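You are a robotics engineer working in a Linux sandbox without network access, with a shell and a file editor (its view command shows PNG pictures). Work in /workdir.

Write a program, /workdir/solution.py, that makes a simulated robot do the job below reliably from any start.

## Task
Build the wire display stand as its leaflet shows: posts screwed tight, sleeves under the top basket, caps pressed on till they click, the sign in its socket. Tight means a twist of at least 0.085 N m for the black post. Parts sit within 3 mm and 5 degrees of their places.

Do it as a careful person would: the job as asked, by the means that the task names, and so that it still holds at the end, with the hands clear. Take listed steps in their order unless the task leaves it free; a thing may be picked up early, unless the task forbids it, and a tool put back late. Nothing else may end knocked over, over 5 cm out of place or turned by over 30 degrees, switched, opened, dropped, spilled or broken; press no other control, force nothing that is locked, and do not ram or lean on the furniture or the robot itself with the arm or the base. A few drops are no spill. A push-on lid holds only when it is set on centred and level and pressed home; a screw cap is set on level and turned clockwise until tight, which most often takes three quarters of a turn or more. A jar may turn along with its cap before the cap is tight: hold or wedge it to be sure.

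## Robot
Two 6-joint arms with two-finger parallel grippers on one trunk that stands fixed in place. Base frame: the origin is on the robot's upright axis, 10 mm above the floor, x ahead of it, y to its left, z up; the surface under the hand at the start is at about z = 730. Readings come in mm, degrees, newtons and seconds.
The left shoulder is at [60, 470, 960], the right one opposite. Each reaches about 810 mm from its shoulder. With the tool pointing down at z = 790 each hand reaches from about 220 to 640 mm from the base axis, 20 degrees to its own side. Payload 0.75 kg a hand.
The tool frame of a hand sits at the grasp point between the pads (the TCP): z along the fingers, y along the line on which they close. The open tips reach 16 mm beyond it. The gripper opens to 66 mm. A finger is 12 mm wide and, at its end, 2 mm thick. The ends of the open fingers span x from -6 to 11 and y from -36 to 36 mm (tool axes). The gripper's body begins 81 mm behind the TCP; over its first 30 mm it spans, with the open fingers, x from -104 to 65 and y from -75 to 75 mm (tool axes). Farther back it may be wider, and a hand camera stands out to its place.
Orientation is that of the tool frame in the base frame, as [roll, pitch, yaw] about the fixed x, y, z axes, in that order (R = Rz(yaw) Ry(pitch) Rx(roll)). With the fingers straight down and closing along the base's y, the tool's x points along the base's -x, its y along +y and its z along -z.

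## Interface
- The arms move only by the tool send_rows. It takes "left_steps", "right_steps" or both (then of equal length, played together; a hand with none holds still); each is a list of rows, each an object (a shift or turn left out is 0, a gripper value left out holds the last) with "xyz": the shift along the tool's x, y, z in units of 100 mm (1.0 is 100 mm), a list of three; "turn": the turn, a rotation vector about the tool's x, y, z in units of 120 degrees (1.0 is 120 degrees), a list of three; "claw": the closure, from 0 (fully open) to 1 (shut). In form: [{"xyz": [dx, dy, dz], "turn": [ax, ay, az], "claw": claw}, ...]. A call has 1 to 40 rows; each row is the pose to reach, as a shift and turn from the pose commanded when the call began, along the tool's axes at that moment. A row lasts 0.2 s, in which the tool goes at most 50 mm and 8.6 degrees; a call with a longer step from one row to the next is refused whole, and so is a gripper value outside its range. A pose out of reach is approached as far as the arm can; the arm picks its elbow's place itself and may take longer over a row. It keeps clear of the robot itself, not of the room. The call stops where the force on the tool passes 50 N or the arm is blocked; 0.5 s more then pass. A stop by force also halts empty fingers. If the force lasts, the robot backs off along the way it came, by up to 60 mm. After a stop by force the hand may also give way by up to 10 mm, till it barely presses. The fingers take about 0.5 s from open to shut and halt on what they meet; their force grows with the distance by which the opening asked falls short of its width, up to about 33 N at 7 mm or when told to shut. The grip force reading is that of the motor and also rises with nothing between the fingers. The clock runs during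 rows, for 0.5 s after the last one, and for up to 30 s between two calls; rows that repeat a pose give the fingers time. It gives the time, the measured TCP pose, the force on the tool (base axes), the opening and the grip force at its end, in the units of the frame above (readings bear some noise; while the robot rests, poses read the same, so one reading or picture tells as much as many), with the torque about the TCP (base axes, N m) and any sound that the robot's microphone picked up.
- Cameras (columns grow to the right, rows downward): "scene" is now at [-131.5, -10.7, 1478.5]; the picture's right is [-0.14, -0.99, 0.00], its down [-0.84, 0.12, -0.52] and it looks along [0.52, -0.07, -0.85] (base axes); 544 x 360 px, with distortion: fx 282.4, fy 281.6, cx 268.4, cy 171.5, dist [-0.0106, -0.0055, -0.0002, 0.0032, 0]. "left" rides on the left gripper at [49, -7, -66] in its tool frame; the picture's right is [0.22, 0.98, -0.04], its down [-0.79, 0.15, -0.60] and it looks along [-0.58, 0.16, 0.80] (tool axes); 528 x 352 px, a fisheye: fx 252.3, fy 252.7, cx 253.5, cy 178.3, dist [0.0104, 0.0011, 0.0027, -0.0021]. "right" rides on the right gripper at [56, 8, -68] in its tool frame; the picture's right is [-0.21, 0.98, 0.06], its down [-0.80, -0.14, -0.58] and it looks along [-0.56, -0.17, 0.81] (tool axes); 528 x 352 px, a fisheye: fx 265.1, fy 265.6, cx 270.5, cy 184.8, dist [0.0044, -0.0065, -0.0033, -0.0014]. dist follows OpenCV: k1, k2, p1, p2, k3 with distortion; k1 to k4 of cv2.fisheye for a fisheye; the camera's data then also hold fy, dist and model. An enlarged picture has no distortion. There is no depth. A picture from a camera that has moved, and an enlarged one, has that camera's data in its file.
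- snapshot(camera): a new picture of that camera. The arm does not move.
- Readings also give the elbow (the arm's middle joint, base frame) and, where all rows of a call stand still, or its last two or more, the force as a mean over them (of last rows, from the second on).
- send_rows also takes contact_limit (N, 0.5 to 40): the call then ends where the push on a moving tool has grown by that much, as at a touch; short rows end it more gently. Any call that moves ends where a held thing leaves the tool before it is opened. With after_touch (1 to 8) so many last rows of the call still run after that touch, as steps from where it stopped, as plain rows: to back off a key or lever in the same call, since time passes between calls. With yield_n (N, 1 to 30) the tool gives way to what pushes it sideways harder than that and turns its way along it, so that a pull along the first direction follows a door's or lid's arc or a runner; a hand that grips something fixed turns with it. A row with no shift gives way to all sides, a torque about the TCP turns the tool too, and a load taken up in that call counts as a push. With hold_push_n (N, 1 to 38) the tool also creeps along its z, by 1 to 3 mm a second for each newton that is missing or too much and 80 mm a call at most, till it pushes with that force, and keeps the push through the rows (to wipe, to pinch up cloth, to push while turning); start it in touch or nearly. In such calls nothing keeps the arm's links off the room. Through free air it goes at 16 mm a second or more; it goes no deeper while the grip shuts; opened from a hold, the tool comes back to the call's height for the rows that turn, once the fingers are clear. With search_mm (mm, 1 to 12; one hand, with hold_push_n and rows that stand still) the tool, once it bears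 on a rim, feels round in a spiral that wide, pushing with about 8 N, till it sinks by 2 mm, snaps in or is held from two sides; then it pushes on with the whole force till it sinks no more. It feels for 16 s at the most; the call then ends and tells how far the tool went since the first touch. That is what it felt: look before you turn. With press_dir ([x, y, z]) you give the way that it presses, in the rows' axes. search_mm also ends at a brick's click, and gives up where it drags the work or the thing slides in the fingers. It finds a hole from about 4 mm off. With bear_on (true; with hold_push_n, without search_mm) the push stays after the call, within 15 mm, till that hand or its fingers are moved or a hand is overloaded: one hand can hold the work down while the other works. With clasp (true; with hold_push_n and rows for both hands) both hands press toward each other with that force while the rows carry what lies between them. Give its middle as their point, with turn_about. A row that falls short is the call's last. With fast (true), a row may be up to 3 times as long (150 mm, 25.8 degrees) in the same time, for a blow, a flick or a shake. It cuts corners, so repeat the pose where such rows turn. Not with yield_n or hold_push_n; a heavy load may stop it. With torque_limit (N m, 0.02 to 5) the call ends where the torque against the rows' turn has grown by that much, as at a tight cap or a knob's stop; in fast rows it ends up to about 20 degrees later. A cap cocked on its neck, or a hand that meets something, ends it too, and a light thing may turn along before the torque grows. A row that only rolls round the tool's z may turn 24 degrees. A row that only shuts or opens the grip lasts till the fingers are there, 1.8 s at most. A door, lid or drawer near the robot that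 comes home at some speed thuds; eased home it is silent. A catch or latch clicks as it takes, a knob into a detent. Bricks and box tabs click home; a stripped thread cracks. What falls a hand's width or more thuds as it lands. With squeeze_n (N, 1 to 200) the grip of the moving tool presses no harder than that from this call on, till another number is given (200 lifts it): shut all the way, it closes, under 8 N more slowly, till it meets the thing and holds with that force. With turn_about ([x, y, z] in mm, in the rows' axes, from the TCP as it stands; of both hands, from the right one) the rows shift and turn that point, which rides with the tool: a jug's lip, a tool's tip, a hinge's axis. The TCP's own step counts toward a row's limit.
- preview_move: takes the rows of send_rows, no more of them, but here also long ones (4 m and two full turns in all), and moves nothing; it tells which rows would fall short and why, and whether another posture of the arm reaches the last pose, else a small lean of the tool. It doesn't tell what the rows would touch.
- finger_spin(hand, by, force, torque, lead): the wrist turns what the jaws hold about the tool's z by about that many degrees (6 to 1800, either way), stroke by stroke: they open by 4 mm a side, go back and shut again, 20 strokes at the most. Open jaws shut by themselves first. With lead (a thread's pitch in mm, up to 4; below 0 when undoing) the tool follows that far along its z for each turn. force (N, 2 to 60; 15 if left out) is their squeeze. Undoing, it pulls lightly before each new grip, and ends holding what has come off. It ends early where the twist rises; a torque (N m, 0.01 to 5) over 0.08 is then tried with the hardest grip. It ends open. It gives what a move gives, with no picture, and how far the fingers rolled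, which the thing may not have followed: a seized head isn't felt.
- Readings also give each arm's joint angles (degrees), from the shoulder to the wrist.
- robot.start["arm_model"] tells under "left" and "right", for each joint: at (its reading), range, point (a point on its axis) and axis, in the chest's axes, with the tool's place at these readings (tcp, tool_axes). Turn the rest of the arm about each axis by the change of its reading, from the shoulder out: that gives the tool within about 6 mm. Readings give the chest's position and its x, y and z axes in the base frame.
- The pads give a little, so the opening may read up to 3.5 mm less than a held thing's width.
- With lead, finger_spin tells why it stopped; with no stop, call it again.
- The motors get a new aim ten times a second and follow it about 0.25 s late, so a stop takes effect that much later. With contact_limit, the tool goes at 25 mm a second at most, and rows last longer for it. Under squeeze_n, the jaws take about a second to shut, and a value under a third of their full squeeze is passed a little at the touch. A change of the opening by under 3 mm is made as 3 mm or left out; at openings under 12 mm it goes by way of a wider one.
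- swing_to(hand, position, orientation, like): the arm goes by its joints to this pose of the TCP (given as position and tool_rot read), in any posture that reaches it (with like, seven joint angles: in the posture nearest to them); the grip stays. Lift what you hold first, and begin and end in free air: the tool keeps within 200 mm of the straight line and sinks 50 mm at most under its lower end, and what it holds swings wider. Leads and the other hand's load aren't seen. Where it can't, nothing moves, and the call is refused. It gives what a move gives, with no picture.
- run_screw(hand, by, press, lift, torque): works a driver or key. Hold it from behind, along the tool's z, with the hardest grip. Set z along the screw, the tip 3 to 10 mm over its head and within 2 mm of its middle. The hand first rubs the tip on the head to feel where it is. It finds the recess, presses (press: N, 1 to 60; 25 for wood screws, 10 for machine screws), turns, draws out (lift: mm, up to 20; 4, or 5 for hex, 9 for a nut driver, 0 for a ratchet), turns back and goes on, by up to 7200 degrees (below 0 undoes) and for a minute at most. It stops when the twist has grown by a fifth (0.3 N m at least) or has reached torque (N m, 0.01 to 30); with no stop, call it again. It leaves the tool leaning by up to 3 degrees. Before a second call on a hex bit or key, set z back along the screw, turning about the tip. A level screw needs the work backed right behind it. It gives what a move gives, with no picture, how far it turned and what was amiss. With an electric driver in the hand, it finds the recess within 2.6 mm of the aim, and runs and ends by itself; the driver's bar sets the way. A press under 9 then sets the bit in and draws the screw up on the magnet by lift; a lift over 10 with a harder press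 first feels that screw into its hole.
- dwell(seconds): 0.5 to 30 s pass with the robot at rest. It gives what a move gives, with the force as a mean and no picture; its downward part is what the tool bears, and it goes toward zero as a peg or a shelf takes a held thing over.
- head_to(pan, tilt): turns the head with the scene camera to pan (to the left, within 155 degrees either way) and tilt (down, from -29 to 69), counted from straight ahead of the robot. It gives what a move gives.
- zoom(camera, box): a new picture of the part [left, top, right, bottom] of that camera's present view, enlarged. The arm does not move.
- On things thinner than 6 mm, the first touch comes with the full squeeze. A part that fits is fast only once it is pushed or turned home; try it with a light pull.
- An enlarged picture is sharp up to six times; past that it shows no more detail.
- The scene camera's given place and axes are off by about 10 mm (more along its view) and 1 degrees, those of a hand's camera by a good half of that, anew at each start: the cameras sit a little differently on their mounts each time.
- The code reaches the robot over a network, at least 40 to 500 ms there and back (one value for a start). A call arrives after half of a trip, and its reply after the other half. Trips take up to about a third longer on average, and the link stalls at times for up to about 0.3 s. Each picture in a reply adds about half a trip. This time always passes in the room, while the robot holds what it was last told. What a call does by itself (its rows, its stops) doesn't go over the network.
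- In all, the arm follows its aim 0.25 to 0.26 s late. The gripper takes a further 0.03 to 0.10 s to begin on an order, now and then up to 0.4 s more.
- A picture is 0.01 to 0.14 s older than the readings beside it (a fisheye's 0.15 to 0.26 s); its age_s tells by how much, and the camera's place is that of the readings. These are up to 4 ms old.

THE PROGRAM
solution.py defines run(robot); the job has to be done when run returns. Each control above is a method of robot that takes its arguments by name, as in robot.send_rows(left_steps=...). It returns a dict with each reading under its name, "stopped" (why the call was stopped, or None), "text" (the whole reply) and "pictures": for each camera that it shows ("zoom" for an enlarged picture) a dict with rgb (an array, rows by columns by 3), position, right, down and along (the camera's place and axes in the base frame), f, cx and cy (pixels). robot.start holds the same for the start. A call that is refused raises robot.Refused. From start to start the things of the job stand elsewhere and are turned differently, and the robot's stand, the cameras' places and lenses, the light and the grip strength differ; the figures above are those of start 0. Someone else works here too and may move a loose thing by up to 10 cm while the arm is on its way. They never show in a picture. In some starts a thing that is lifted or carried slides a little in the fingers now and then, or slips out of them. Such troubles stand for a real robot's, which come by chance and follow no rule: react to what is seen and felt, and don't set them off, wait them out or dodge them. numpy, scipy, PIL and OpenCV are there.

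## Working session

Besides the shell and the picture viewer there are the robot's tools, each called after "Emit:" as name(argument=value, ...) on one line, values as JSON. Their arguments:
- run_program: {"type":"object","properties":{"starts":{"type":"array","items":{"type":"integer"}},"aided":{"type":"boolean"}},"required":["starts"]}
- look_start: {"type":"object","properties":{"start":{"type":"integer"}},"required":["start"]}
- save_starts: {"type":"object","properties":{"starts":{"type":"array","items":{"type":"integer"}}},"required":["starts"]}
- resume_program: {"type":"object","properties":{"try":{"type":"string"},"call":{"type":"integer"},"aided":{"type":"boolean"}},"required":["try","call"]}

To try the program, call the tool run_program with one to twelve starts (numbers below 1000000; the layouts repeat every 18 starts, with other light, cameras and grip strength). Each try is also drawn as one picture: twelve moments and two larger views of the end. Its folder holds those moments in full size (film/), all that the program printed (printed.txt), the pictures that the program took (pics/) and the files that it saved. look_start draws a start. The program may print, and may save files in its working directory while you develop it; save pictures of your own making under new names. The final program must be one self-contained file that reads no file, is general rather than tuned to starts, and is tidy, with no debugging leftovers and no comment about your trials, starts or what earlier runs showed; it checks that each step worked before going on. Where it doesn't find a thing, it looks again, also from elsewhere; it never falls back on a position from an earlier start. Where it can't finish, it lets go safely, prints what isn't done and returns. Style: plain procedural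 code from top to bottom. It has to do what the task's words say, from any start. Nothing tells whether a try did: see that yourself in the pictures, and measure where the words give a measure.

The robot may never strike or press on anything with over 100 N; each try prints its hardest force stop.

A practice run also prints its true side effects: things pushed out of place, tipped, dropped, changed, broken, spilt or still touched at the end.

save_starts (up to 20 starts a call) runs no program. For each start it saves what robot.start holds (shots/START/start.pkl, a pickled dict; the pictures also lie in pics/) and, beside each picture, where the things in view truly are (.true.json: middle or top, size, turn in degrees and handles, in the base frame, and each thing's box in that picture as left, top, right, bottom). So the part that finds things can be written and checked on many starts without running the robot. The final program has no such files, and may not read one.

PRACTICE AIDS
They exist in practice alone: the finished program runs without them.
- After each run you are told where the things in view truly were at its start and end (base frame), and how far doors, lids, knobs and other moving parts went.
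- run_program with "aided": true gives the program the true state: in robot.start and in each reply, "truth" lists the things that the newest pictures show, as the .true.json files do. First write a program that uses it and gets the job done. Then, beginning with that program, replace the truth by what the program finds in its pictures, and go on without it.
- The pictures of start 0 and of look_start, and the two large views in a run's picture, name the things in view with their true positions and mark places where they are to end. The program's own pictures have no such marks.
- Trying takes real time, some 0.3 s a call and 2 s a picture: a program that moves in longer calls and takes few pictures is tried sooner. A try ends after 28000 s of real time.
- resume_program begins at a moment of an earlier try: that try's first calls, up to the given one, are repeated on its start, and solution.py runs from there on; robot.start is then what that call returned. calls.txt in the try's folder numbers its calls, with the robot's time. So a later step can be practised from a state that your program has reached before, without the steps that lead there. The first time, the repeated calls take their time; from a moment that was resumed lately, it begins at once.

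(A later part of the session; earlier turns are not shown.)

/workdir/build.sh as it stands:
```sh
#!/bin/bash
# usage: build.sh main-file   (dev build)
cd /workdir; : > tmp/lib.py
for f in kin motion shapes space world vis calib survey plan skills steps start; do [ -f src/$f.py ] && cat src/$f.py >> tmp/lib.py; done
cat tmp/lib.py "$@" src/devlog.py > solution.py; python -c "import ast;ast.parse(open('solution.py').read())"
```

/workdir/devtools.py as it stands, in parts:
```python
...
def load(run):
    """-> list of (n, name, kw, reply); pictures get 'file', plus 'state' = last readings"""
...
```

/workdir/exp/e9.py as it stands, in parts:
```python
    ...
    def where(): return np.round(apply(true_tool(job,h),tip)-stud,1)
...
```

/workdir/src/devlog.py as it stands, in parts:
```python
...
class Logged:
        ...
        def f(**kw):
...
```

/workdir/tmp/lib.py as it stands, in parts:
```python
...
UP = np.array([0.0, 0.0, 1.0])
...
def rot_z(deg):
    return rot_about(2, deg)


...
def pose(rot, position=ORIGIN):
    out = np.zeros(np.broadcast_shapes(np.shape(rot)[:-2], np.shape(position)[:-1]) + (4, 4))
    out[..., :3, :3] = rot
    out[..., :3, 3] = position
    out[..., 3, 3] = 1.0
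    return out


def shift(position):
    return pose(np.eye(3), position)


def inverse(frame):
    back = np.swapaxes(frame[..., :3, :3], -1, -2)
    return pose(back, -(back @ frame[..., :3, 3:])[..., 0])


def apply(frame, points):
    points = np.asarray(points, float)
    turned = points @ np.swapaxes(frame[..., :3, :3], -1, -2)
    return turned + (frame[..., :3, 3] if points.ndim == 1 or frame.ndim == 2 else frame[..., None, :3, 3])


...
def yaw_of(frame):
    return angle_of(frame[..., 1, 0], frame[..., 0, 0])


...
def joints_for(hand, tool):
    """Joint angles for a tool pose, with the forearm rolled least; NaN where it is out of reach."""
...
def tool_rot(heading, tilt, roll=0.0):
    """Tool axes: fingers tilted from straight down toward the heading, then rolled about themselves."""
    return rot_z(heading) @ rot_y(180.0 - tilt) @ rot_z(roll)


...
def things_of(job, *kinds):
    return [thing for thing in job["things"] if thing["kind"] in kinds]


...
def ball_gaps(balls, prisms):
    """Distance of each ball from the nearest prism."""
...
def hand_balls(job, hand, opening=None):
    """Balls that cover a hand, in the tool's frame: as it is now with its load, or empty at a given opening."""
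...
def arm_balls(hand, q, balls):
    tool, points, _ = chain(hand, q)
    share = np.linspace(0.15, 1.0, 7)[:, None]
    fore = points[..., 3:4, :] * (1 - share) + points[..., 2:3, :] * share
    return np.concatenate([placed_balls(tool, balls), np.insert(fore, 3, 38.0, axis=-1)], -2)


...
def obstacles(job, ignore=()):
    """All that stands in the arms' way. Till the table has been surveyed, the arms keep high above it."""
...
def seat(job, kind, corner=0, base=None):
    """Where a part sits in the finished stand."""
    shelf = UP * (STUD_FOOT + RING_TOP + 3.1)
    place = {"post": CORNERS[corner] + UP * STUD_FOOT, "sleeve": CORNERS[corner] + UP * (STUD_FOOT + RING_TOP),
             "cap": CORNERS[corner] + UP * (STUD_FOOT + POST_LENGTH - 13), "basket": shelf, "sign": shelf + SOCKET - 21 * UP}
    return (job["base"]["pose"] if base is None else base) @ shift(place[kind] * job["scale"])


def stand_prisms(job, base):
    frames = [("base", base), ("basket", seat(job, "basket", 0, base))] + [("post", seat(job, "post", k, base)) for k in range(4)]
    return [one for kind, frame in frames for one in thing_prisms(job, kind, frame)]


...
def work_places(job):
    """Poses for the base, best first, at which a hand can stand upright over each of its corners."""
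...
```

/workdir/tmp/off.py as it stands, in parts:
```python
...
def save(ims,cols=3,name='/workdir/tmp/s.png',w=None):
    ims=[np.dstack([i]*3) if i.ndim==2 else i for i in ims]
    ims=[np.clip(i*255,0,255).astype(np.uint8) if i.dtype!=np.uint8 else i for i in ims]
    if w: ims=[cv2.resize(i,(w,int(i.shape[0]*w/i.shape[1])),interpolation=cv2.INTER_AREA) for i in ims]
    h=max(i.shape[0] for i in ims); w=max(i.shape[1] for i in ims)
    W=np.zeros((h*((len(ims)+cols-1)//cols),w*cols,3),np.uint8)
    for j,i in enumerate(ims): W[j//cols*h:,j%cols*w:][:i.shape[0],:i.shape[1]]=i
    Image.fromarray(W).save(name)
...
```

```bash
cd /workdir && cat src/calib.py; cat tmp/off.py tmp/t7.py tmp/mkjobs.py exp/e12.py sheet.py tools_log.py devtools.py
```

```text
# ---------------------------------------------------------------- looking

CLEAR_SIGHT = unit([-0.37, 0.0, 0.93])      # from the camera, in the tool's axes: past the fingertips
PARKED = np.array([30.0, -30.0, 130.0, 0.0, 55.0, 0.0])


def park(job, hand):
    if np.abs(true_joints(job, hand) - PARKED).max() > 8:
        travel(job, hand, PARKED)


def viewpoints(job, hand, target, distances, rolls=(0,), margin=22.0, ignore=()):
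    """Joint angles from which a hand's camera has the target in clear sight, and the camera's places there."""
    heading, tilt, roll, distance = grid(np.arange(-60, 61, 15), np.arange(-20, 61, 10), rolls, distances).T
    rots = tool_rot(bearing(hand, target) + heading, tilt, roll)
    cameras = target - distance[:, None] * (rots @ CLEAR_SIGHT)
    q = joints_for(hand, pose(rots, cameras - rots @ job[hand]["mount"][:3, 3]))
    good = np.abs(q[:, 4]) > 12
    q, cameras = q[good], cameras[good]
    good = free_room(job, hand, q, hand_balls(job, hand), obstacles(job)) > margin
    if job["surveyed"]:
        sight = target + unit(cameras - target)[:, None] * np.arange(30.0, min(distances), 8.0)[:, None]
        seen = good & (ball_gaps(np.insert(sight, 3, 0.0, axis=-1), obstacles(job, ignore)).min(-1) > 8)
        good = seen if seen.any() else good
    return q[good], cameras[good]


def face(job, hand, target, distances=(200, 250, 300, 360, 440), avoid=(), ignore=()):
    """Turn a hand's camera on a point, from steeply above if it can, and from elsewhere than the places to avoid."""
    q, cameras = viewpoints(job, hand, target, distances, (-60, 0, 60), ignore=ignore)
    if not len(q):
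        raise Trouble("the %s hand finds no place to look from" % hand)
    cost = length(cameras - target) / 100 - 4 * unit(cameras - target)[:, 2] + length(q - true_joints(job, hand)) / 120
    for place in avoid:
        cost += 4 * np.exp(-length(unit(cameras - target) - unit(place - target)) ** 2 / 0.15)
    travel(job, hand, q[np.argmin(cost)])
    return cameras[np.argmin(cost)]


def search_shelf(pic, rods, frames, hidden, blurs):
    """Among guessed poses (in the camera's frame) and their offspring, the one that lays the rods best on dark lines."""
    chance = np.random.default_rng(1)
    seen = (hidden == 0).astype(np.float32)
    dark = np.clip(0.9 - tints(pic).max(-1), 0, 1) * seen
    for blur in blurs:
        points = points_along(rods[(rods[:, 6] > 1.5) | (blur < 4)], max(12.0, 2.2 * blur))
        sigma = blur * pic["f"] / np.median(length(frames[:, :3, 3]))
        fine, wide = (cv2.GaussianBlur(dark, (0, 0), s) / (cv2.GaussianBlur(seen, (0, 0), s) + 1e-3) for s in (sigma, 3 * sigma))
        lines = (fine - wide) * seen
        scores = np.concatenate([sample(lines, project(pic, apply(some, points[:, :3])), 0) @ (points[:, 3] * points[:, 4])
                                 for some in np.array_split(frames, 1 + len(frames) // 2000)])
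        best = frames[np.argsort(-scores)[:40]]
        parents = np.repeat(best, 30, axis=0)
        noise = chance.normal(size=(len(parents), 7)) * blur
        frames = np.vstack([best, shift(0.5 * noise[:, :3] + 1.5 * noise[:, 3:4] * unit(parents[:, :3, 3]))
                            @ parents @ pose(rot_of(noise[:, 4:] * [0.3, 0.3, 0.35]))])
    return best[0]


def fit_shelf(job, pic, kind, frame, reaches=(5, 3, 2, 1.5, 1.5), hidden=None):
    return fit_shape(pic, tints(pic).max(-1), shape_of(job, kind), frame, doubt_of(5, 20), reaches, hidden)


def shelves_in(job, pic):
    """Search a whole picture for the two wire shelves and tell the base from the basket."""
    x, y, yaw = grid(np.arange(340, 740, 9), np.arange(-330, 330, 9), np.arange(-180, 0, 7.5)).T
    guesses = inverse(pic["pose"]) @ pose(rot_z(yaw), np.stack([x, y, np.full_like(x, job["table"] + 9)], -1))
    hidden, found = cv2.dilate(pic["hidden"], disc(10)), []
    for _ in range(2):
        frame = search_shelf(pic, rods_of(job, "basket"), guesses, hidden, (7, 6, 5, 4, 3, 2.5, 2, 1.5))
        found.append({"basket": fit_shelf(job, pic, "basket", frame),
                      "base": fit_shelf(job, pic, "base", frame @ shift(-UP * SHELF_HEIGHT * job["scale"]))})
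        corners = project(pic, apply(frame, np.vstack([CORNERS * 1.1, CORNERS * 1.1 + 24 * UP])))
        cv2.fillConvexPoly(hidden, cv2.convexHull(corners.astype(np.int32)), 255)
    pairs = [{"base": first["base"], "basket": second["basket"]} for first, second in (found, found[::-1])]
    return max(pairs, key=lambda pair: pair["base"]["share"] + pair["basket"]["share"])


# ---------------------------------------------------------------- finding out how arms and cameras truly stand
#
# The unknowns are, for each arm, 18 joint errors and its camera's turn and shift; then the kit's scale,
# the table's height, and x, y and yaw of the base and of the basket.

ARM_DOUBT = np.array([1.5, 1.5, 1.5, 3, 3, 3, 0.001, 0.1, 0.1, 0.3, 0.3, 0.3] + [0.08] * 6 + [0.6] * 3 + [5.0] * 3)
FIRST_DOUBT = np.concatenate([ARM_DOUBT, ARM_DOUBT, [0.03, 12.0], np.full(6, 200.0)])
FIRST_UNKNOWN = {"left": 0, "right": 24, "scale": 48, "table": 49, "base": 50, "basket": 53}


def use_unknowns(job, unknowns):
    job.update(unknowns=unknowns, scale=unknowns[FIRST_UNKNOWN["scale"]], table=unknowns[FIRST_UNKNOWN["table"]])
    for hand in HANDS:
        own = unknowns[FIRST_UNKNOWN[hand]:][:24]
        job[hand].update(errors=own[:18], mount=job[hand]["told_mount"] @ pose(rot_of(own[18:21]), own[21:]))
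    for kind in ("base", "basket"):
        x, y, yaw = unknowns[FIRST_UNKNOWN[kind]:][:3]
        job[kind]["pose"] = pose(rot_z(yaw), [x, y, job["table"]])


def sighting_slopes(job, hand, kind, q, gravity, way):
    """The camera's pose, and how each unknown turns and shifts a shelf's seen pose against its supposed one."""
    tool, points, axes = chain(hand, q + joint_errors(job[hand]["errors"], gravity, way))
    camera, place = tool @ job[hand]["mount"], job[kind]["pose"][:3, 3]
    by_joint = np.hstack([axes, np.radians(np.cross(axes, place - points))]).T
    own_axes = camera[:3, :3]
    slopes = np.zeros((6, len(FIRST_DOUBT)))
    slopes[:, FIRST_UNKNOWN[hand]:][:, :24] = np.hstack([
        by_joint, by_joint * gravity, by_joint * way,
        np.vstack([own_axes, np.radians(np.cross(own_axes.T, place - camera[:3, 3])).T]),
        np.vstack([np.zeros((3, 3)), own_axes])])
    slopes[3:, FIRST_UNKNOWN["scale"]] = (place - camera[:3, 3]) / job["scale"]
    slopes[5, FIRST_UNKNOWN["table"]] = -1.0
    slopes[[3, 4, 2], FIRST_UNKNOWN[kind] + np.arange(3)] = -1.0
    return camera, slopes


def solve_unknowns(job, first_guess, sightings):
    """Fit the unknowns to all sightings of the shelves. Returns their covariance."""
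    for loose in (100.0, 30.0, 10.0, 5.0, 4.0, 4.0):
        normal = np.diag(FIRST_DOUBT ** -2.0)
        pull = normal @ (job["unknowns"] - first_guess)
        for pic, kind, fit, scale in sightings:
            camera, slopes = sighting_slopes(job, pic["hand"], kind, pic["q"], pic["gravity"], pic["way"])
            seen = camera @ pose(fit["pose"][:3, :3], fit["pose"][:3, 3] * job["scale"] / scale)
            error = np.roll(pose_gap(seen, job[kind]["pose"]), 3)
            to_world = np.kron(np.eye(2), seen[:3, :3])
            doubt = 4 * np.linalg.inv(fit["told"] + 1e-4 * np.eye(6)) + doubt_of(0.08, 0.35)
            weight = to_world @ np.linalg.inv(doubt * (9 if pic.get("model") == "fisheye" else 1)) @ to_world.T
            fit["error"] = error  #dev
            weight /= 1 + error @ weight @ error / loose ** 2
            normal += slopes.T @ weight @ slopes
            pull += slopes.T @ weight @ error
        use_unknowns(job, job["unknowns"] - np.linalg.solve(normal, pull))
    return np.linalg.inv(normal)


def find_shelves(job):
    """Look over the table till base and basket are both found. Returns those first sightings."""
    places, lead = [], None
    for hand, y in (("left", 40), ("left", -90), ("left", 160), ("right", 0), ("right", 120), ("right", -140)):
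        park(job, OTHER[hand])
        places.append(face(job, hand, np.array([520.0, lead or y, job["table"]]), (380, 430, 480), places))
        pic = take_picture(job, hand)
        job["views"].append(pic)
        fits = shelves_in(job, pic)
        note(job, "shelves", [(round(fit["share"], 2), int(fit["count"])) for fit in fits.values()])  #dev
        good = [fit for fit in fits.values() if fit["share"] > 0.62 and fit["count"] > 120]
        lead = (pic["pose"] @ good[0]["pose"])[1, 3] if good else None
        if len(good) == 2:
            for kind, fit in fits.items():
                if yaw_of(pic["pose"] @ fit["pose"]) > 0:
                    fit.update(fit_shelf(job, pic, kind, fit["pose"] @ pose(rot_z(180.0))))
                seen = pic["pose"] @ fit["pose"]
                job["unknowns"][FIRST_UNKNOWN[kind]:][:3] = seen[0, 3], seen[1, 3], yaw_of(seen)
            use_unknowns(job, job["unknowns"])
            return [(pic, kind, fit, job["scale"]) for kind, fit in fits.items()]
    raise Trouble("the base and the basket are not to be seen")


def calibrate(job):
    """Look at the shelves from the poses that are least well known, till both arms' errors are found."""
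    sightings = find_shelves(job)
    first_guess = job["unknowns"].copy()
    doubt = solve_unknowns(job, first_guess, sightings)
    chance = np.random.default_rng(2)
    for hand in HANDS:
        park(job, OTHER[hand])
        good_views = 0
        for view in range(20):
            kind = ("basket", "base")[view % 2]
            options = viewpoints(job, hand, job[kind]["pose"][:3, 3], (250, 290, 340, 390), np.arange(-120, 121, 40),
                                 45.0 if good_views < 4 else 22.0)[0]
            options = chance.permutation(options[np.abs(options[:, 3]) < 70])[:40]
            if not len(options):
                continue
            slopes = np.array([sighting_slopes(job, hand, kind, q, gravity_torques(hand, q), np.sign(q - job[hand]["q"]))[1]
                               for q in options]) / np.array([0.15] * 3 + [0.5] * 3)[:, None]
            gains = np.linalg.slogdet(np.eye(6) + slopes @ doubt @ np.swapaxes(slopes, 1, 2))[1]
            travel(job, hand, options[np.argmax(gains)])
            job["views"].append(take_picture(job, hand))
            pic = take_picture(job, hand, outer_points(job, job[kind]), 135 if good_views < 3 else 100)
            before = len(sightings)
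            for shelf in ("base", "basket"):
                slopes = sighting_slopes(job, hand, shelf, pic["q"], pic["gravity"], pic["way"])[1]
                spread = 2 * slopes @ doubt @ slopes.T + doubt_of(0.3, 1.5)
                noise = chance.multivariate_normal(np.zeros(6), spread, 3000)
                frame = job[shelf]["pose"]
                guesses = inverse(pic["pose"]) @ pose(rot_of(noise[:, :3]) @ frame[:3, :3], frame[:3, 3] + noise[:, 3:])
                blurs = (6, 5, 4, 3, 2, 1.5) if np.trace(spread[3:, 3:]) > 50 else (2.5, 1.5)
                fit = fit_shelf(job, pic, shelf, search_shelf(pic, rods_of(job, shelf), guesses, pic["hidden"], blurs))
                if fit["share"] > 0.7 and fit["count"] > 250:
                    sightings.append((pic, shelf, fit, job["scale"]))
            doubt = solve_unknowns(job, first_guess, sightings)
            good_views += len(sightings) > before
            if good_views == 10:
                break
        errors = np.array([fit["error"] for pic, _, fit, _ in sightings if pic["hand"] == hand and not pic.get("model")])  #dev
        note(job, "cal", hand, view + 1, len(errors), np.sqrt(np.mean(errors ** 2, 0)), job[hand]["errors"][:6])  #dev
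        if good_views < 6:
            raise Trouble("the %s camera does not see the shelves well enough" % hand)
import os; os.environ['OMP_NUM_THREADS']='1'
import sys,pickle,zlib,glob,time,json
sys.path.insert(0,'/workdir')
import devtools, lib
from lib import *
from PIL import Image
np.set_printoptions(suppress=True,linewidth=200,precision=2,legacy='1.25')
lib.note=lambda job,*a: print(*['%.2f'%w if isinstance(w,(float,np.floating)) else w for w in a]) if job.get('verbose',1) else None
def load_job(run,mark=None,views=True):
    d=glob.glob(f'/workdir/runs/{run}')[0]
    ex=pickle.load(open(d+'/extra.pkl','rb'))
    n,blob=ex['marks'][mark or list(ex['marks'])[-1]]
    job=pickle.loads(zlib.decompress(blob)); job['views']=[]; job['n']=n
    for h in HANDS: job[h]['lens']['rgb']=np.zeros(job[h]['lens']['shape'],np.uint8)
    log,files=devtools.load(run)
    job['log']=log; job['ex']=ex
    def pic(k):
        p=dict(ex['pics'][k]); p['rgb']=devtools.rgb(files[k]); return locate_camera(job,p)
    job['pic']=pic
    if views: job['views']=[pic(k) for k,p in ex['pics'].items() if p.get('model')=='fisheye' and k<=n]
    return job
def truths(job,upto=None):
    out=[]
    for n,name,kw,r in job['log']:
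        if upto and n>upto: break
        for t in r.get('truth') or []:
            if 'centre' in t and not any(o['name']==t['name'] and np.allclose(o['centre'],t['centre'],atol=3) for o in out): out.append(t)
    return out
def save(ims,cols=3,name='/workdir/tmp/s.png',w=None):
    ims=[np.dstack([i]*3) if i.ndim==2 else i for i in ims]
    ims=[np.clip(i*255,0,255).astype(np.uint8) if i.dtype!=np.uint8 else i for i in ims]
    if w: ims=[cv2.resize(i,(w,int(i.shape[0]*w/i.shape[1])),interpolation=cv2.INTER_AREA) for i in ims]
    h=max(i.shape[0] for i in ims); w=max(i.shape[1] for i in ims)
    W=np.zeros((h*((len(ims)+cols-1)//cols),w*cols,3),np.uint8)
    for j,i in enumerate(ims): W[j//cols*h:,j%cols*w:][:i.shape[0],:i.shape[1]]=i
    Image.fromarray(W).save(name)
def overlay(p,last=None):
    im=p['rgb'].copy()
    for px,good,sw in p.get('dbg',[])[-(last or 99):]:
        for q,g in zip(px,good): cv2.circle(im,(int(q[0]*8),int(q[1]*8)),8,(0,255,0) if g else (255,0,255),-1,shift=3)
    cv2.putText(im,'%d %s'%(p['n'],p['hand'][0]),(4,20),0,0.7,(255,255,0),2)
    return im
NAMES={'base':'stand base','basket':'top basket','sign':'price sign','post':'black post','sleeve':'tapered sleeve','cap':'post cap'}
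def check(job,T):
    o={}
    for t in job['things']:
        c=np.array([u['centre'][:2] for u in T if u['name']==NAMES[t['kind']]]); d=t['pose'][:2,3]-c; o.setdefault(t['kind'],[]).append(d[np.argmin(length(d))])
    return ' '.join('%s%s'%(k,np.round(length(np.array(v))).astype(int)) for k,v in o.items())
def draw_plan(job,k=0.55,extra=()):
    W,H=int(1100*k),int(540*k); im=np.full((H,W,3),255,np.uint8)
    px=lambda p:(int((520-p[1])*k),int((790-p[0])*k))
    for sy in (470,-470): cv2.circle(im,px((60,sy)),int(568*k),(0,200,0),1)
    cv2.polylines(im,[np.array([px(apply(job['corner'],p)) for p in ([600,0,0],[0,0,0],[0,1200,0])])],False,(0,0,255),1)
    def dp(p,col):
        cx,cy,c,s,hx,hy,r,b,t=p
        if hx==0: cv2.circle(im,px((cx,cy)),int(r*k),col,-1)
        else: cv2.polylines(im,[np.array([px((cx+c*hx*a-s*hy*b,cy+s*hx*a+c*hy*b)) for a,b in ((1,1),(1,-1),(-1,-1),(-1,1))])],True,col,1)
    for p in job['clutter']: dp(p,(220,140,0))
    for t in job['things']:
        for p in thing_prisms(job,t['kind'],t['pose']): dp(p,{'cap':(255,0,0),'sleeve':(150,150,150),'sign':(255,0,0),'basket':(200,0,200)}.get(t['kind'],(0,0,0)))
    for kind,fr,col in extra:
        for p in thing_prisms(job,kind,fr): dp(p,col)
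    cv2.rectangle(im,(0,0),(W-1,H-1),(0,0,0),1)
    return im
from off import *
J=pickle.load(open('tmp/jobs.pkl','rb')); ims=[]
things_of(J[16],'sign')[0]['pose'][:2,3]=529,-288
def d(r,fr):
    c,h,t=r
    if not np.isfinite(c): return '--'
    l=inverse(fr)@t
    return '%s%.1f/%d'%(h[0],c,angle_of(-l[2,0],-l[2,2]))
for s,job in J.items():
    t0=time.time(); F,C=work_places(job)
    if not len(F): print(s,'none'); ims.append(draw_plan(job,0.36)); continue
    f=F[0]; o=[]
    P=obstacles(job,[job['base'],job['basket']])
    o+=['base']+[d(best_carry(job,'base',(job['base']['pose'],f),(P,P),[h]),job['base']['pose']) for h in HANDS]
    o+=['bask']+['%.1f'%hold_costs(job,h,'basket',job['basket']['pose'],32,obstacles(job,[job['basket']]))[0].min() for h in HANDS]
    S=stand_prisms(job,f)
    o+=['q2']+[np.nanmax([[spin_joints(job,h,seat(job,'post',k,f),32)[2] for h in HANDS] for k in range(4)],1).round()]
    sg=things_of(job,'sign')[0]; P=obstacles(job,job['things'])+S
    o+=['sign',d(best_carry(job,'sign',(sg['pose'],seat(job,'sign',0,f)),(P,P)),sg['pose'])]
    print(s,f[:2,3],yaw_of(f).round(),'%.1f'%C[0],*o,'%.1fs'%(time.time()-t0))
    ims.append(draw_plan(job,0.36,[('base',f,(0,160,160))]))
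save(ims,4)
from off import *
J={}
for s in range(18):
    run=('020' if s<2 else '021' if s<10 else '022')+'_start%d'%s
    job=load_job(run,'survey' if s>1 else None,views=s<10); job['verbose']=0
    T=truths(job,job['n'])
    if s<10:
        job.setdefault('corner',shift([290.,-280,0]))
        map_table(job,job['views']); read_views(job,job['views']); job['surveyed']=True; job['middle']=job['base']['pose'][1,3]
        if s==4:
            things_of(job,'sign')[0]['pose'][:2,3]=529,-214; map_clutter(job,job['views'])
    else:
        print(s,check(job,T),'z %.1f'%(job['table']-[t for t in T if t['name']=='stand base'][0]['foot_top_z'][0]),*[' '.join(l.split('[')[1].split()[3:]) for l in open(f'runs/{run}/notes.txt') if ' cal ' in l])
    job['truth']=T
    for k in ('pic','log','ex','views'): job.pop(k)
    J[s]=job
pickle.dump(J,open('tmp/jobs.pkl','wb'))

def run(robot):
    job = new_job(robot)
    for hand in HANDS:
        swing(job, hand, PARKED)
    calibrate(job)
    mark(job,'cal')
    survey(job)
    mark(job,'survey')
import sys,glob
from devtools import *
from PIL import Image,ImageDraw
run=sys.argv[1]; cols=int(sys.argv[2]); w=int(sys.argv[3]); ids=sys.argv[4:]
log,pics=load(run); ims=[]
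if len(ids)==1 and '-' in ids[0]:
    a,b=map(int,ids[0].split('-')); ids=[str(n) for n in pics if isinstance(n,int) and a<=n<=b]
for i in ids:
    im=Image.open(pics[int(i)]['file']).convert('RGB')
    im=im.resize((w,int(im.size[1]*w/im.size[0])),Image.LANCZOS); ImageDraw.Draw(im).text((3,3),i+' '+pics[int(i)]['cam'],fill=(255,255,0)); ims.append(im)
h=max(im.size[1] for im in ims); W=Image.new('RGB',(w*cols,h*((len(ims)+cols-1)//cols)))
for j,im in enumerate(ims): W.paste(im,((j%cols)*w,(j//cols)*h))
W.save('tmp/s.png')
import pickle,sys,numpy as np
np.set_printoptions(suppress=True,linewidth=200)
run=sys.argv[1]; a=int(sys.argv[2]); b=int(sys.argv[3])
log=pickle.load(open(f'runs/{run}/log.pkl','rb'))
std={'text','t','truth','pictures','chest position','chest axes','head pan, tilt','arm_model','taken'}
for n,name,kw,r in log:
    if a<=n<=b and name not in('zoom','snapshot'):
        hs=[h for h in('left','right') if h+'_steps' in kw or kw.get('hand')==h]
        o={k:v for k,v in r.items() if k not in std and not k.startswith(('left_','right_')) and 'joints allow' not in k and v is not None}
        print(n,name,{k:(len(v) if k.endswith('steps') else v) for k,v in kw.items() if k not in('position','orientation','like','hand')},'t',r.get('t'),*[f"{h[0]} p{r[h+'_position']} q{np.delete(r[h+'_joint angles'],2).tolist()} F{r[h+'_wrist_force']} M{r[h+'_ft_torque']} w{r[h+'_width']} g{r[h+'_grip_force']}".replace(', ',',') for h in hs if h+'_position' in r],o)
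import pickle,glob,numpy as np
from PIL import Image
np.set_printoptions(suppress=True,linewidth=200,precision=2)
def load(run):
    """-> list of (n, name, kw, reply); pictures get 'file', plus 'state' = last readings"""
    d=glob.glob(f'/workdir/runs/{run}')[0]
    log=pickle.load(open(d+'/log.pkl','rb'))
    files=sorted([f for f in glob.glob(d+'/pics/*.png') if not f.split('/')[-1].startswith('000_')],key=lambda f:int(f.split('/')[-1].split('_')[0]))
    k=0; pics={}; state=None
    for n,name,kw,r in log:
        if 'left_position' in r: state=r
        for c,p in r.get('pictures',{}).items():
            p['state']=state; p['cam']=kw.get('camera',c); p['truth']=r.get('truth')
            if n==0: p['file']=d+f'/pics/000_{c}.png'; pics[c]=p
            else:
                p['file']=files[k] if k<len(files) else None; k+=1; pics[n]=p
    return log,pics
def rgb(p): return np.array(Image.open(p['file']).convert('RGB'))
```

View /workdir/start0/pics/000_scene.png

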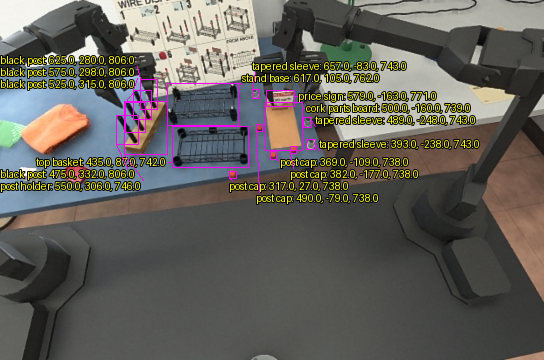

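```bash
cd /workdir && ./build.sh exp/e12.py && time python tmp/t7.py; ls runs/022_start12 runs/022_start12/film | head -40; cat shots/0/pics/000_scene.true.json 2>/dev/null | head -c 3500
```

```text
0 [408.  28.] -95.0 3.1 base l1.8/20 -- bask 0.1 0.2 q2 [39. 50. 84. 71.] sign -- 0.5s
1 [426.  52.] -105.0 9.4 base l2.3/27 -- bask 0.1 0.6 q2 [28. 35. 82. 58.] sign -- 0.4s
2 [408. -32.] -85.0 8.8 base l0.6/14 -- bask 0.1 inf q2 [49. 35. 70. 84.] sign -- 0.4s
3 [360.  46.] -90.0 2.0 base l0.5/14 -- bask 0.1 0.2 q2 [44. 73. 96. 73.] sign -- 0.4s
4 [372.  -2.] -90.0 1.1 base l1.0/14 r4.4/34 bask 0.1 0.1 q2 [59. 58. 84. 85.] sign r1.7/20 0.5s
5 [390.  -2.] -90.0 1.3 base -- r1.3/20 bask 0.1 0.1 q2 [51. 50. 79. 80.] sign r2.6/27 0.5s
6 [390.  46.] -90.0 5.6 base l1.3/14 -- bask 0.2 0.1 q2 [31. 66. 92. 69.] sign -- 0.4s
7 [396.  22.] -90.0 2.4 base l0.3/7 -- bask 0.0 0.1 q2 [37. 55. 83. 72.] sign -- 0.4s
8 [ 408. -260.] -105.0 22.2 base -- r0.6/7 bask 1.5 0.1 q2 [ 99.  55.  80. 119.] sign r1.9/-21 0.5s
9 [366.  40.] -90.0 3.8 base l0.5/7 -- bask 0.1 0.6 q2 [43. 69. 92. 73.] sign -- 0.5s
10 [384.  -2.] -85.0 1.5 base l1.8/20 r2.7/27 bask 0.0 0.1 q2 [48. 57. 81. 81.] sign r2.7/27 0.4s
11 [408.  -2.] -90.0 1.8 base l0.8/14 -- bask 0.1 0.1 q2 [45. 44. 76. 77.] sign r2.6/27 0.5s
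12 [390.  88.] -105.0 6.8 base l0.9/7 -- bask 0.1 0.3 q2 [25. 65. 96. 55.] sign -- 0.5s
13 [408. 178.] -95.0 12.5 base l1.0/14 -- bask 0.1 0.6 q2 [ 28.  80. 108.  72.] sign -- 0.5s
14 [420.  28.] -95.0 7.2 base l1.0/14 -- bask 0.1 0.2 q2 [25. 40. 80. 67.] sign -- 0.4s
15 [390.  70.] -100.0 6.6 base l1.3/20 -- bask 0.1 0.1 q2 [22. 59. 92. 58.] sign -- 0.4s
16 [384.  -2.] -90.0 1.1 base -- r0.5/7 bask 0.4 0.0 q2 [53. 52. 80. 81.] sign r2.2/-28 0.5s
17 [390.  10.] -90.0 1.6 base l0.9/7 r4.0/34 bask 0.1 0.1 q2 [46. 53. 82. 77.] sign -- 0.5s
runs/022_start12:
calls.txt
extra.pkl
film
film.png
log.pkl
notes.txt
pics
printed.txt
solution.py

runs/022_start12/film:
00_0s.png
01_18s.png
02_31s.png
03_52s.png
04_68s.png
05_82s.png
06_105s.png
07_121s.png
08_146s.png
09_173s.png
10_194s.png
11_219s.png
{"time_s": 0.0, "things": [{"name": "stand base", "centre": [617.0, 105.0, 762.0], "size": [239.0, 142.0, 64.0], "yaw": -95.0, "tilt": 0, "foot_top_z": [730.0, 795.0], "box": [167, 83, 238, 125]}, {"name": "top basket", "centre": [435.0, 87.0, 742.0], "size": [239.0, 142.0, 23.0], "yaw": -96.0, "tilt": 0, "foot_top_z": [730.0, 753.0], "box": [172, 126, 248, 167]}, {"name": "price sign", "centre": [579.0, -163.0, 771.0], "size": [96.0, 4.0, 73.0], "yaw": -92.0, "tilt": 2, "foot_top_z": [734.0, 807.0], "box": [266, 90, 294, 106]}, {"name": "tapered sleeve", "centre": [393.0, -238.0, 743.0], "size": [28.0, 28.0, 25.0], "yaw": 59.0, "tilt": 0, "foot_top_z": [730.0, 755.0], "box": [306, 139, 315, 149]}, {"name": "tapered sleeve", "centre": [489.0, -248.0, 743.0], "size": [28.0, 28.0, 25.0], "yaw": 120.0, "tilt": 0, "foot_top_z": [730.0, 755.0], "box": [303, 117, 311, 127]}, {"name": "tapered sleeve", "centre": [657.0, -83.0, 743.0], "size": [28.0, 28.0, 25.0], "yaw": -72.0, "tilt": 0, "foot_top_z":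 [730.0, 755.0], "box": [252, 89, 259, 98]}, {"name": "black post", "centre": [475.0, 332.0, 806.0], "size": [20.0, 20.0, 144.0], "yaw": 163.0, "tilt": 0, "foot_top_z": [734.0, 878.0], "box": [116, 115, 138, 144]}, {"name": "post cap", "centre": [369.0, -109.0, 738.0], "size": [21.0, 21.0, 15.0], "yaw": 70.0, "tilt": 0, "foot_top_z": [730.0, 746.0], "box": [270, 151, 276, 159]}, {"name": "black post", "centre": [525.0, 315.0, 806.0], "size": [20.0, 20.0, 144.0], "yaw": -45.0, "tilt": 0, "foot_top_z": [734.0, 878.0], "box": [125, 102, 145, 132]}, {"name": "post cap", "centre": [382.0, -177.0, 738.0], "size": [21.0, 21.0, 15.0], "yaw": 98.0, "tilt": 0, "foot_top_z": [730.0, 746.0], "box": [290, 146, 296, 153]}, {"name": "black post", "centre": [575.0, 298.0, 806.0], "size": [20.0, 20.0, 144.0], "yaw": -35.0, "tilt": 0, "foot_top_z": [734.0, 878.0], "box": [133, 90, 151, 119]}, {"name": "post cap", "centre": [317.0, 27.0, 738.0], "size": [21.0, 21.0, 15.0], "yaw": 90.0, "tilt": 0, "foot_top_z": [730.0, 746.0], "box": [229, 171, 236, 178]}, {"name": "black post", "centre": [625.0, 280.0, 806.0], "size": [20.0, 20.0, 144.0], "yaw": -4.0, "tilt": 0, "foot_top_z": [734.0, 878.0], "box": [140, 79, 157, 109]}, {"name": "post cap", "centre": [490.0, -79.0, 738.0], "size": [21.0, 21.0, 15.0], "yaw": 46.0, "tilt": 0, "foot_top_z": [730.0, 746.0], "box": [256, 124, 262, 131]}, {"name": "post holder", "centre": [550.0, 306.0, 746.0], "size": [58.0, 212.0, 31.0], "yaw": -109.0, "tilt": 0, "foot_top_z": [730.0, 761.0], "box": [124, 101, 167, 154]}, {"name": "cork parts board", "centre": [500.0, -160.0, 739.0], "size": [101.0, 207.0, 17.0], "yaw": -92.0, "tilt": 0, "foot_top_z": [730.0, 748.0], "box": [265, 102, 302, 150]}]}
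real	0m8.891s
user	0m8.159s
sys	0m0.579s
```

View /workdir/tmp/s.png

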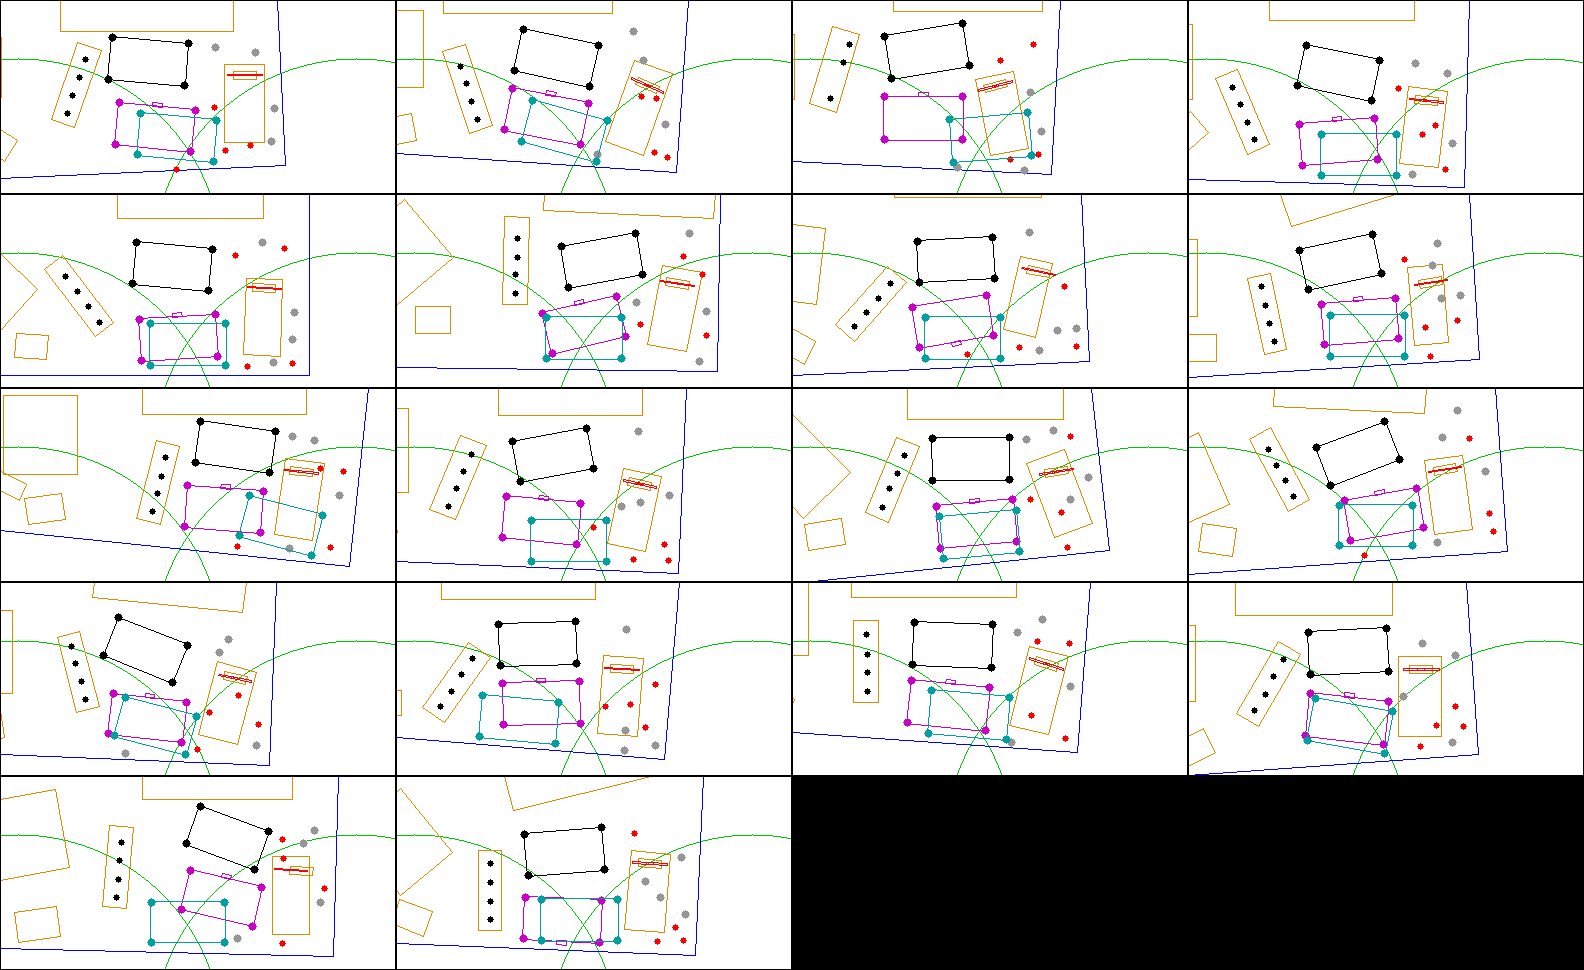

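```bash
cd /workdir && cat > tmp/t8.py <<'E'
from off import *
J=pickle.load(open('tmp/jobs.pkl','rb'))
things_of(J[16],'sign')[0]['pose'][:2,3]=529,-288
tilts=np.arange(-60,91,6.)
for s,job in J.items():
    F,C=work_places(job); f=F[0]
    sg=things_of(job,'sign')[0]; P=obstacles(job,job['things'])+stand_prisms(job,f)
    P=[p for p in P if p[-1]>job['table']+5]
    o=[]
    for fr,lift,h in ((sg['pose'],22,'right'),(seat(job,'sign',0,f),28,'right'),(seat(job,'sign',0,f),28,'left')):
        T=fr@pose(rot_z(180.*(h=='right')))@pose(tool_rot(0,tilts),UP*63*job['scale'])@shift([-2.5,0,-5])
        q=joints_for(h,np.stack([T,shift(lift*UP)@T],1)); ok=np.isfinite(q).all((1,2))
        g=ball_gaps(arm_balls(h,np.nan_to_num(q),hand_balls(job,h,24)),P).min((1,2))
        o.append(''.join('.' if not k else 'x' if x<0 else str(min(9,int(x/3))) for k,x in zip(ok,g)))
    print('%2d'%s,*o,f[:2,3],yaw_of(f).round(),sg['pose'][:2,3].round(),yaw_of(sg['pose']).round())
print('   ',''.join(str(int(abs(t))//10) for t in tilts),sep='')
E
python tmp/t8.py
```

```text
 0 ............40xxxxxxxxx... ...............973xxxxxxxx ..............999952xxxxxx [408.  28.] -95.0 [ 582. -160.] -90.0
 1 .........752xxxxxxxxxxxxxx ................9630xxxxxx ...............9841xxxxxxx [426.  52.] -105.0 [ 553. -179.] -114.0
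 2 .......................... ..............351xxxxxxxxx ...............99740xxxxxx [408. -32.] -85.0 [551. -45.] -75.0
 3 ........9741xxxxxxxxxxxxxx ...............8963xxxxxxx ...........888889852xxxxxx [360.  46.] -90.0 [ 510. -143.] -96.0
 4 ......99999999730xxxxxxxxx .............897762xxxxxxx .............89999630xxxxx [372.  -2.] -90.0 [ 529. -214.] -93.0
 5 .....999999999851xxxxxxxxx ..............999630xxxxxx ..............999730xxxxxx [390.  -2.] -90.0 [ 541. -261.] -99.0
 6 ...........999730xxxxxxxxx ................9741xxxxxx ............88889740xxxxxx [390.  46.] -90.0 [ 575. -165.] -102.0
 7 .........8899951xxxxxxxx.. ...............88852xxxxxx .............8888841xxxxxx [396.  22.] -90.0 [ 545. -155.] -81.0
 8 ...2100112346777662xxxxxxx ....99840xxxxxxx142xxxxxxx .......................... [ 408. -260.] -105.0 [ 557. -317.] -96.0
 9 ........99631xxxxxxxxxxxxx ...............899630xxxxx ...........88888962xxxxxxx [366.  40.] -90.0 [ 523. -157.] -102.0
10 ......999999999961xxxxxx.. ..............999730xxxxxx .............9999852xxxxxx [384.  -2.] -85.0 [ 557. -214.] -81.0
11 ........99999999981xxxx... ..............8888520xxxxx ..............888741xxxxxx [408.  -2.] -90.0 [ 564. -194.] -81.0
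12 .........30xxxxxxxxxxxxxxx ................86410xxxxx ..........888888740xxxxxxx [390.  88.] -105.0 [ 523. -134.] -102.0
13 ...........1xxxxxxxxxxxxx. .......................xx. ......99999999999630xxxxxx [408. 178.] -95.0 [ 548. -107.] -93.0
14 .........9752xxxxxxxxxxxxx ................952xxxxxxx ...............9997530xxxx [420.  28.] -95.0 [ 563. -187.] -108.0
15 ..........999973xxxxxxxxxx ................9741xxxxxx ............99999730xxxxxx [390.  70.] -100.0 [ 546. -128.] -90.0
16 ..9999999999999961xxxxxxxx .............888863xxxxxxx ..............8888631xxxxx [384.  -2.] -90.0 [ 529. -288.] -93.0
17 ........99999630xxxxxxxxxx ..............99986310xxxx ..............99997420xxxx [390.  10.] -90.0 [ 547. -185.] -93.0
   65443321100011233445667789
```

```bash
cd /workdir && cat > tmp/t8.py <<'E'
from off import *
J=pickle.load(open('tmp/jobs.pkl','rb'))
things_of(J[16],'sign')[0]['pose'][:2,3]=529,-288
tilts=np.arange(0,67,6.)
for s,job in J.items():
    F,C=work_places(job); f=F[0]
    sg=things_of(job,'sign')[0]; P=obstacles(job,job['things'])+stand_prisms(job,f)
    P=[p for p in P if p[-1]>job['table']+5]
    o=[]
    for roll in (0,180):
      for off in (0,-18,-36):
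        G=[]
        for fr,lift,h in ((sg['pose'],22,'right'),(seat(job,'sign',0,f),28,'right')):
            T=fr@pose(rot_z(180.))@pose(tool_rot(0,tilts,roll),np.array([off,0,63])*job['scale'])@shift([-2.5,0,-5])
            q=joints_for(h,np.stack([T,shift(lift*UP)@T],1)); ok=np.isfinite(q).all((1,2))
            G.append(np.where(ok,ball_gaps(arm_balls(h,np.nan_to_num(q),hand_balls(job,h,24)),P).min((1,2)),np.nan))
        o.append(''.join('.' if np.isnan(a+b) else 'p' if a<0 else 'x' if b<0 else str(min(9,int(min(a,b)/3))) for a,b in zip(*G)))
    print('%2d'%s,*o)
E
python tmp/t8.py
```

```text
 0 .....ppppppp ....pppppppp ....pppppppp .....ppppppp ....pppppppp ...ppppppppp
 1 ......pppppp .....ppppppp ....pppppppp ......pppppp .....ppppppp ....pppppppp
 2 ............ ............ ............ ............ ............ ............
 3 .....ppppppp ....pppppppp ...ppppppppp ....pppppppp ....pppppppp ...ppppppppp
 4 ...8730ppppp ..9730pppppp .9740ppppppp ...ppppppppp ..pppppppppp .ppppppppppp
 5 ....851ppppp ...951pppppp ..630ppppppp ....pppppppp ...ppppppppp ..pppppppppp
 6 ......0ppppp .....1pppppp ....1ppppppp .....ppppppp .....ppppppp ....pppppppp
 7 .....1pppppp ....2ppppppp ....pppppppp .....ppppppp ....pppppppp ...ppppppppp
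 8 xxxxxx142ppp xxxxxx24pppp xxxxx021pppp xxxxx00p0ppp xxxxpppppppp xxpppppppppp
 9 .....ppppppp ....pppppppp ...ppppppppp ....pppppppp ....pppppppp ...ppppppppp
10 ....9961pppp ...8753ppppp ...31ppppppp ....pppppppp ...ppppppppp ..pppppppppp
11 ....88881ppp ....8885pppp ...99951pppp ....31pp0ppp ...1pppppppp ...ppppppppp
12 ......pppppp .....ppppppp ....pppppppp .....ppppppp .....ppppppp ....pppppppp
13 ............ ...........p ..........pp ............ ...........p ..........pp
14 ......pppppp .....ppppppp .....ppppppp ......pppppp .....ppppppp ....pppppppp
15 ......pppppp .....0pppppp .....ppppppp ......pppppp .....ppppppp ....pppppppp
16 ...88861pppp ...8862ppppp ..7531pppppp ...ppppppppp ..pppppppppp ..pppppppppp
17 ....30pppppp ....0ppppppp ...1pppppppp ....pppppppp ....pppppppp ...ppppppppp
```

```bash
cd /workdir && cat > tmp/t8.py <<'E'
from off import *
J=pickle.load(open('tmp/jobs.pkl','rb'))
things_of(J[16],'sign')[0]['pose'][:2,3]=529,-288
for s,job in J.items():
    F,C=work_places(job); f=F[0]
    sg=things_of(job,'sign')[0]; P=obstacles(job,job['things'])+stand_prisms(job,f); h='right'; o=[]
    for t in (24,36,44):
        T=sg['pose']@pose(rot_z(180.))@pose(tool_rot(0,t),np.array([0,0,63])*job['scale'])@shift([-2.5,0,-5])
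        q=joints_for(h,T); B=arm_balls(h,np.nan_to_num(q),hand_balls(job,h,24))
        g=np.array([ball_gaps(B,[p]) for p in P]); i,j=np.unravel_index(g.argmin(),g.shape)
        o.append('t%d prism %d ball %d gap %.0f %s'%(t,i,j,g.min(),(apply(inverse(job['corner']),B[j,:3])-UP*job['table']).round()))
    print(s,len(job['clutter']),*o)
E
python tmp/t8.py; python - <<'E'
import sys; sys.path.insert(0,'/workdir/tmp')
from off import *
ims=[np.array(Image.open(f'/workdir/shots/{s}/pics/000_{c}.png').convert('RGB')) for s,c in ((3,'scene'),(3,'right'),(12,'scene'),(12,'right'))]
save(ims,2)
E
```

```text
0 6 t24 prism 5 ball 49 gap -10 [ 62. -53. 318.] t36 prism 5 ball 49 gap -30 [ 63. -76. 318.] t44 prism 5 ball 48 gap -38 [102. -80. 292.]
1 6 t24 prism 5 ball 48 gap -11 [ 76. -53. 340.] t36 prism 5 ball 48 gap -34 [ 71. -76. 336.] t44 prism 5 ball 48 gap -37 [ 69. -89. 329.]
2 5 t24 prism 6 ball 47 gap 174 [-172. -278.  695.] t36 prism 6 ball 47 gap 174 [-172. -278.  695.] t44 prism 6 ball 47 gap 174 [-172. -278.  695.]
3 6 t24 prism 5 ball 49 gap -23 [ 71. -65. 360.] t36 prism 5 ball 49 gap -38 [ 73. -86. 357.] t44 prism 5 ball 48 gap -38 [107. -85. 324.]
4 6 t24 prism 5 ball 50 gap 22 [ 37. -30. 391.] t36 prism 5 ball 49 gap 2 [ 74. -40. 362.] t44 prism 5 ball 49 gap -11 [ 78. -53. 353.]
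5 7 t24 prism 5 ball 49 gap 27 [ 58. -16. 369.] t36 prism 5 ball 49 gap 5 [ 60. -38. 363.] t44 prism 5 ball 49 gap -9 [ 63. -51. 354.]
6 6 t24 prism 5 ball 49 gap 22 [ 53. -23. 337.] t36 prism 5 ball 49 gap 2 [ 50. -45. 339.] t44 prism 5 ball 49 gap -8 [ 50. -58. 334.]
7 6 t24 prism 5 ball 49 gap 16 [ 43. -33. 328.] t36 prism 5 ball 49 gap -5 [ 48. -56. 322.] t44 prism 5 ball 49 gap -17 [ 52. -69. 314.]
8 9 t24 prism 21 ball 31 gap 23 [189. 124. 151.] t36 prism 23 ball 31 gap 22 [189. 106. 142.] t44 prism 3 ball 42 gap 22 [246.  19. 213.]
9 6 t24 prism 5 ball 49 gap -13 [ 69. -55. 358.] t36 prism 5 ball 49 gap -34 [ 69. -76. 357.] t44 prism 5 ball 49 gap -38 [ 71. -88. 351.]
10 6 t24 prism 7 ball 1 gap 33 [221. 124.  57.] t36 prism 5 ball 49 gap 21 [ 51. -24. 330.] t44 prism 3 ball 41 gap -1 [239.  11. 185.]
11 6 t24 prism 7 ball 1 gap 30 [228. 157.  54.] t36 prism 7 ball 1 gap 31 [227. 159.  55.] t44 prism 3 ball 42 gap 20 [253.  17. 212.]
12 6 t24 prism 5 ball 49 gap -33 [ 67. -76. 357.] t36 prism 5 ball 48 gap -38 [ 97. -81. 332.] t44 prism 5 ball 48 gap -38 [ 98. -95. 324.]
13 6 t24 prism 5 ball 49 gap -16 [ 78. -58. 325.] t36 prism 5 ball 49 gap -38 [ 81. -80. 328.] t44 prism 5 ball 49 gap -38 [ 84. -93. 323.]
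14 6 t24 prism 5 ball 49 gap -11 [ 50. -62. 351.] t36 prism 5 ball 48 gap -27 [ 80. -69. 328.] t44 prism 5 ball 48 gap -38 [ 80. -83. 321.]
15 6 t24 prism 5 ball 49 gap 21 [ 54. -23. 327.] t36 prism 5 ball 49 gap -0 [ 55. -45. 326.] t44 prism 5 ball 49 gap -13 [ 57. -58. 321.]
16 7 t24 prism 7 ball 1 gap 30 [224. 125.  54.] t36 prism 3 ball 41 gap 21 [234.  29. 197.] t44 prism 3 ball 41 gap -2 [234.  11. 183.]
17 7 t24 prism 5 ball 50 gap 10 [ 40. -42. 366.] t36 prism 5 ball 50 gap -6 [ 44. -62. 366.] t44 prism 5 ball 49 gap -19 [ 82. -61. 336.]
```

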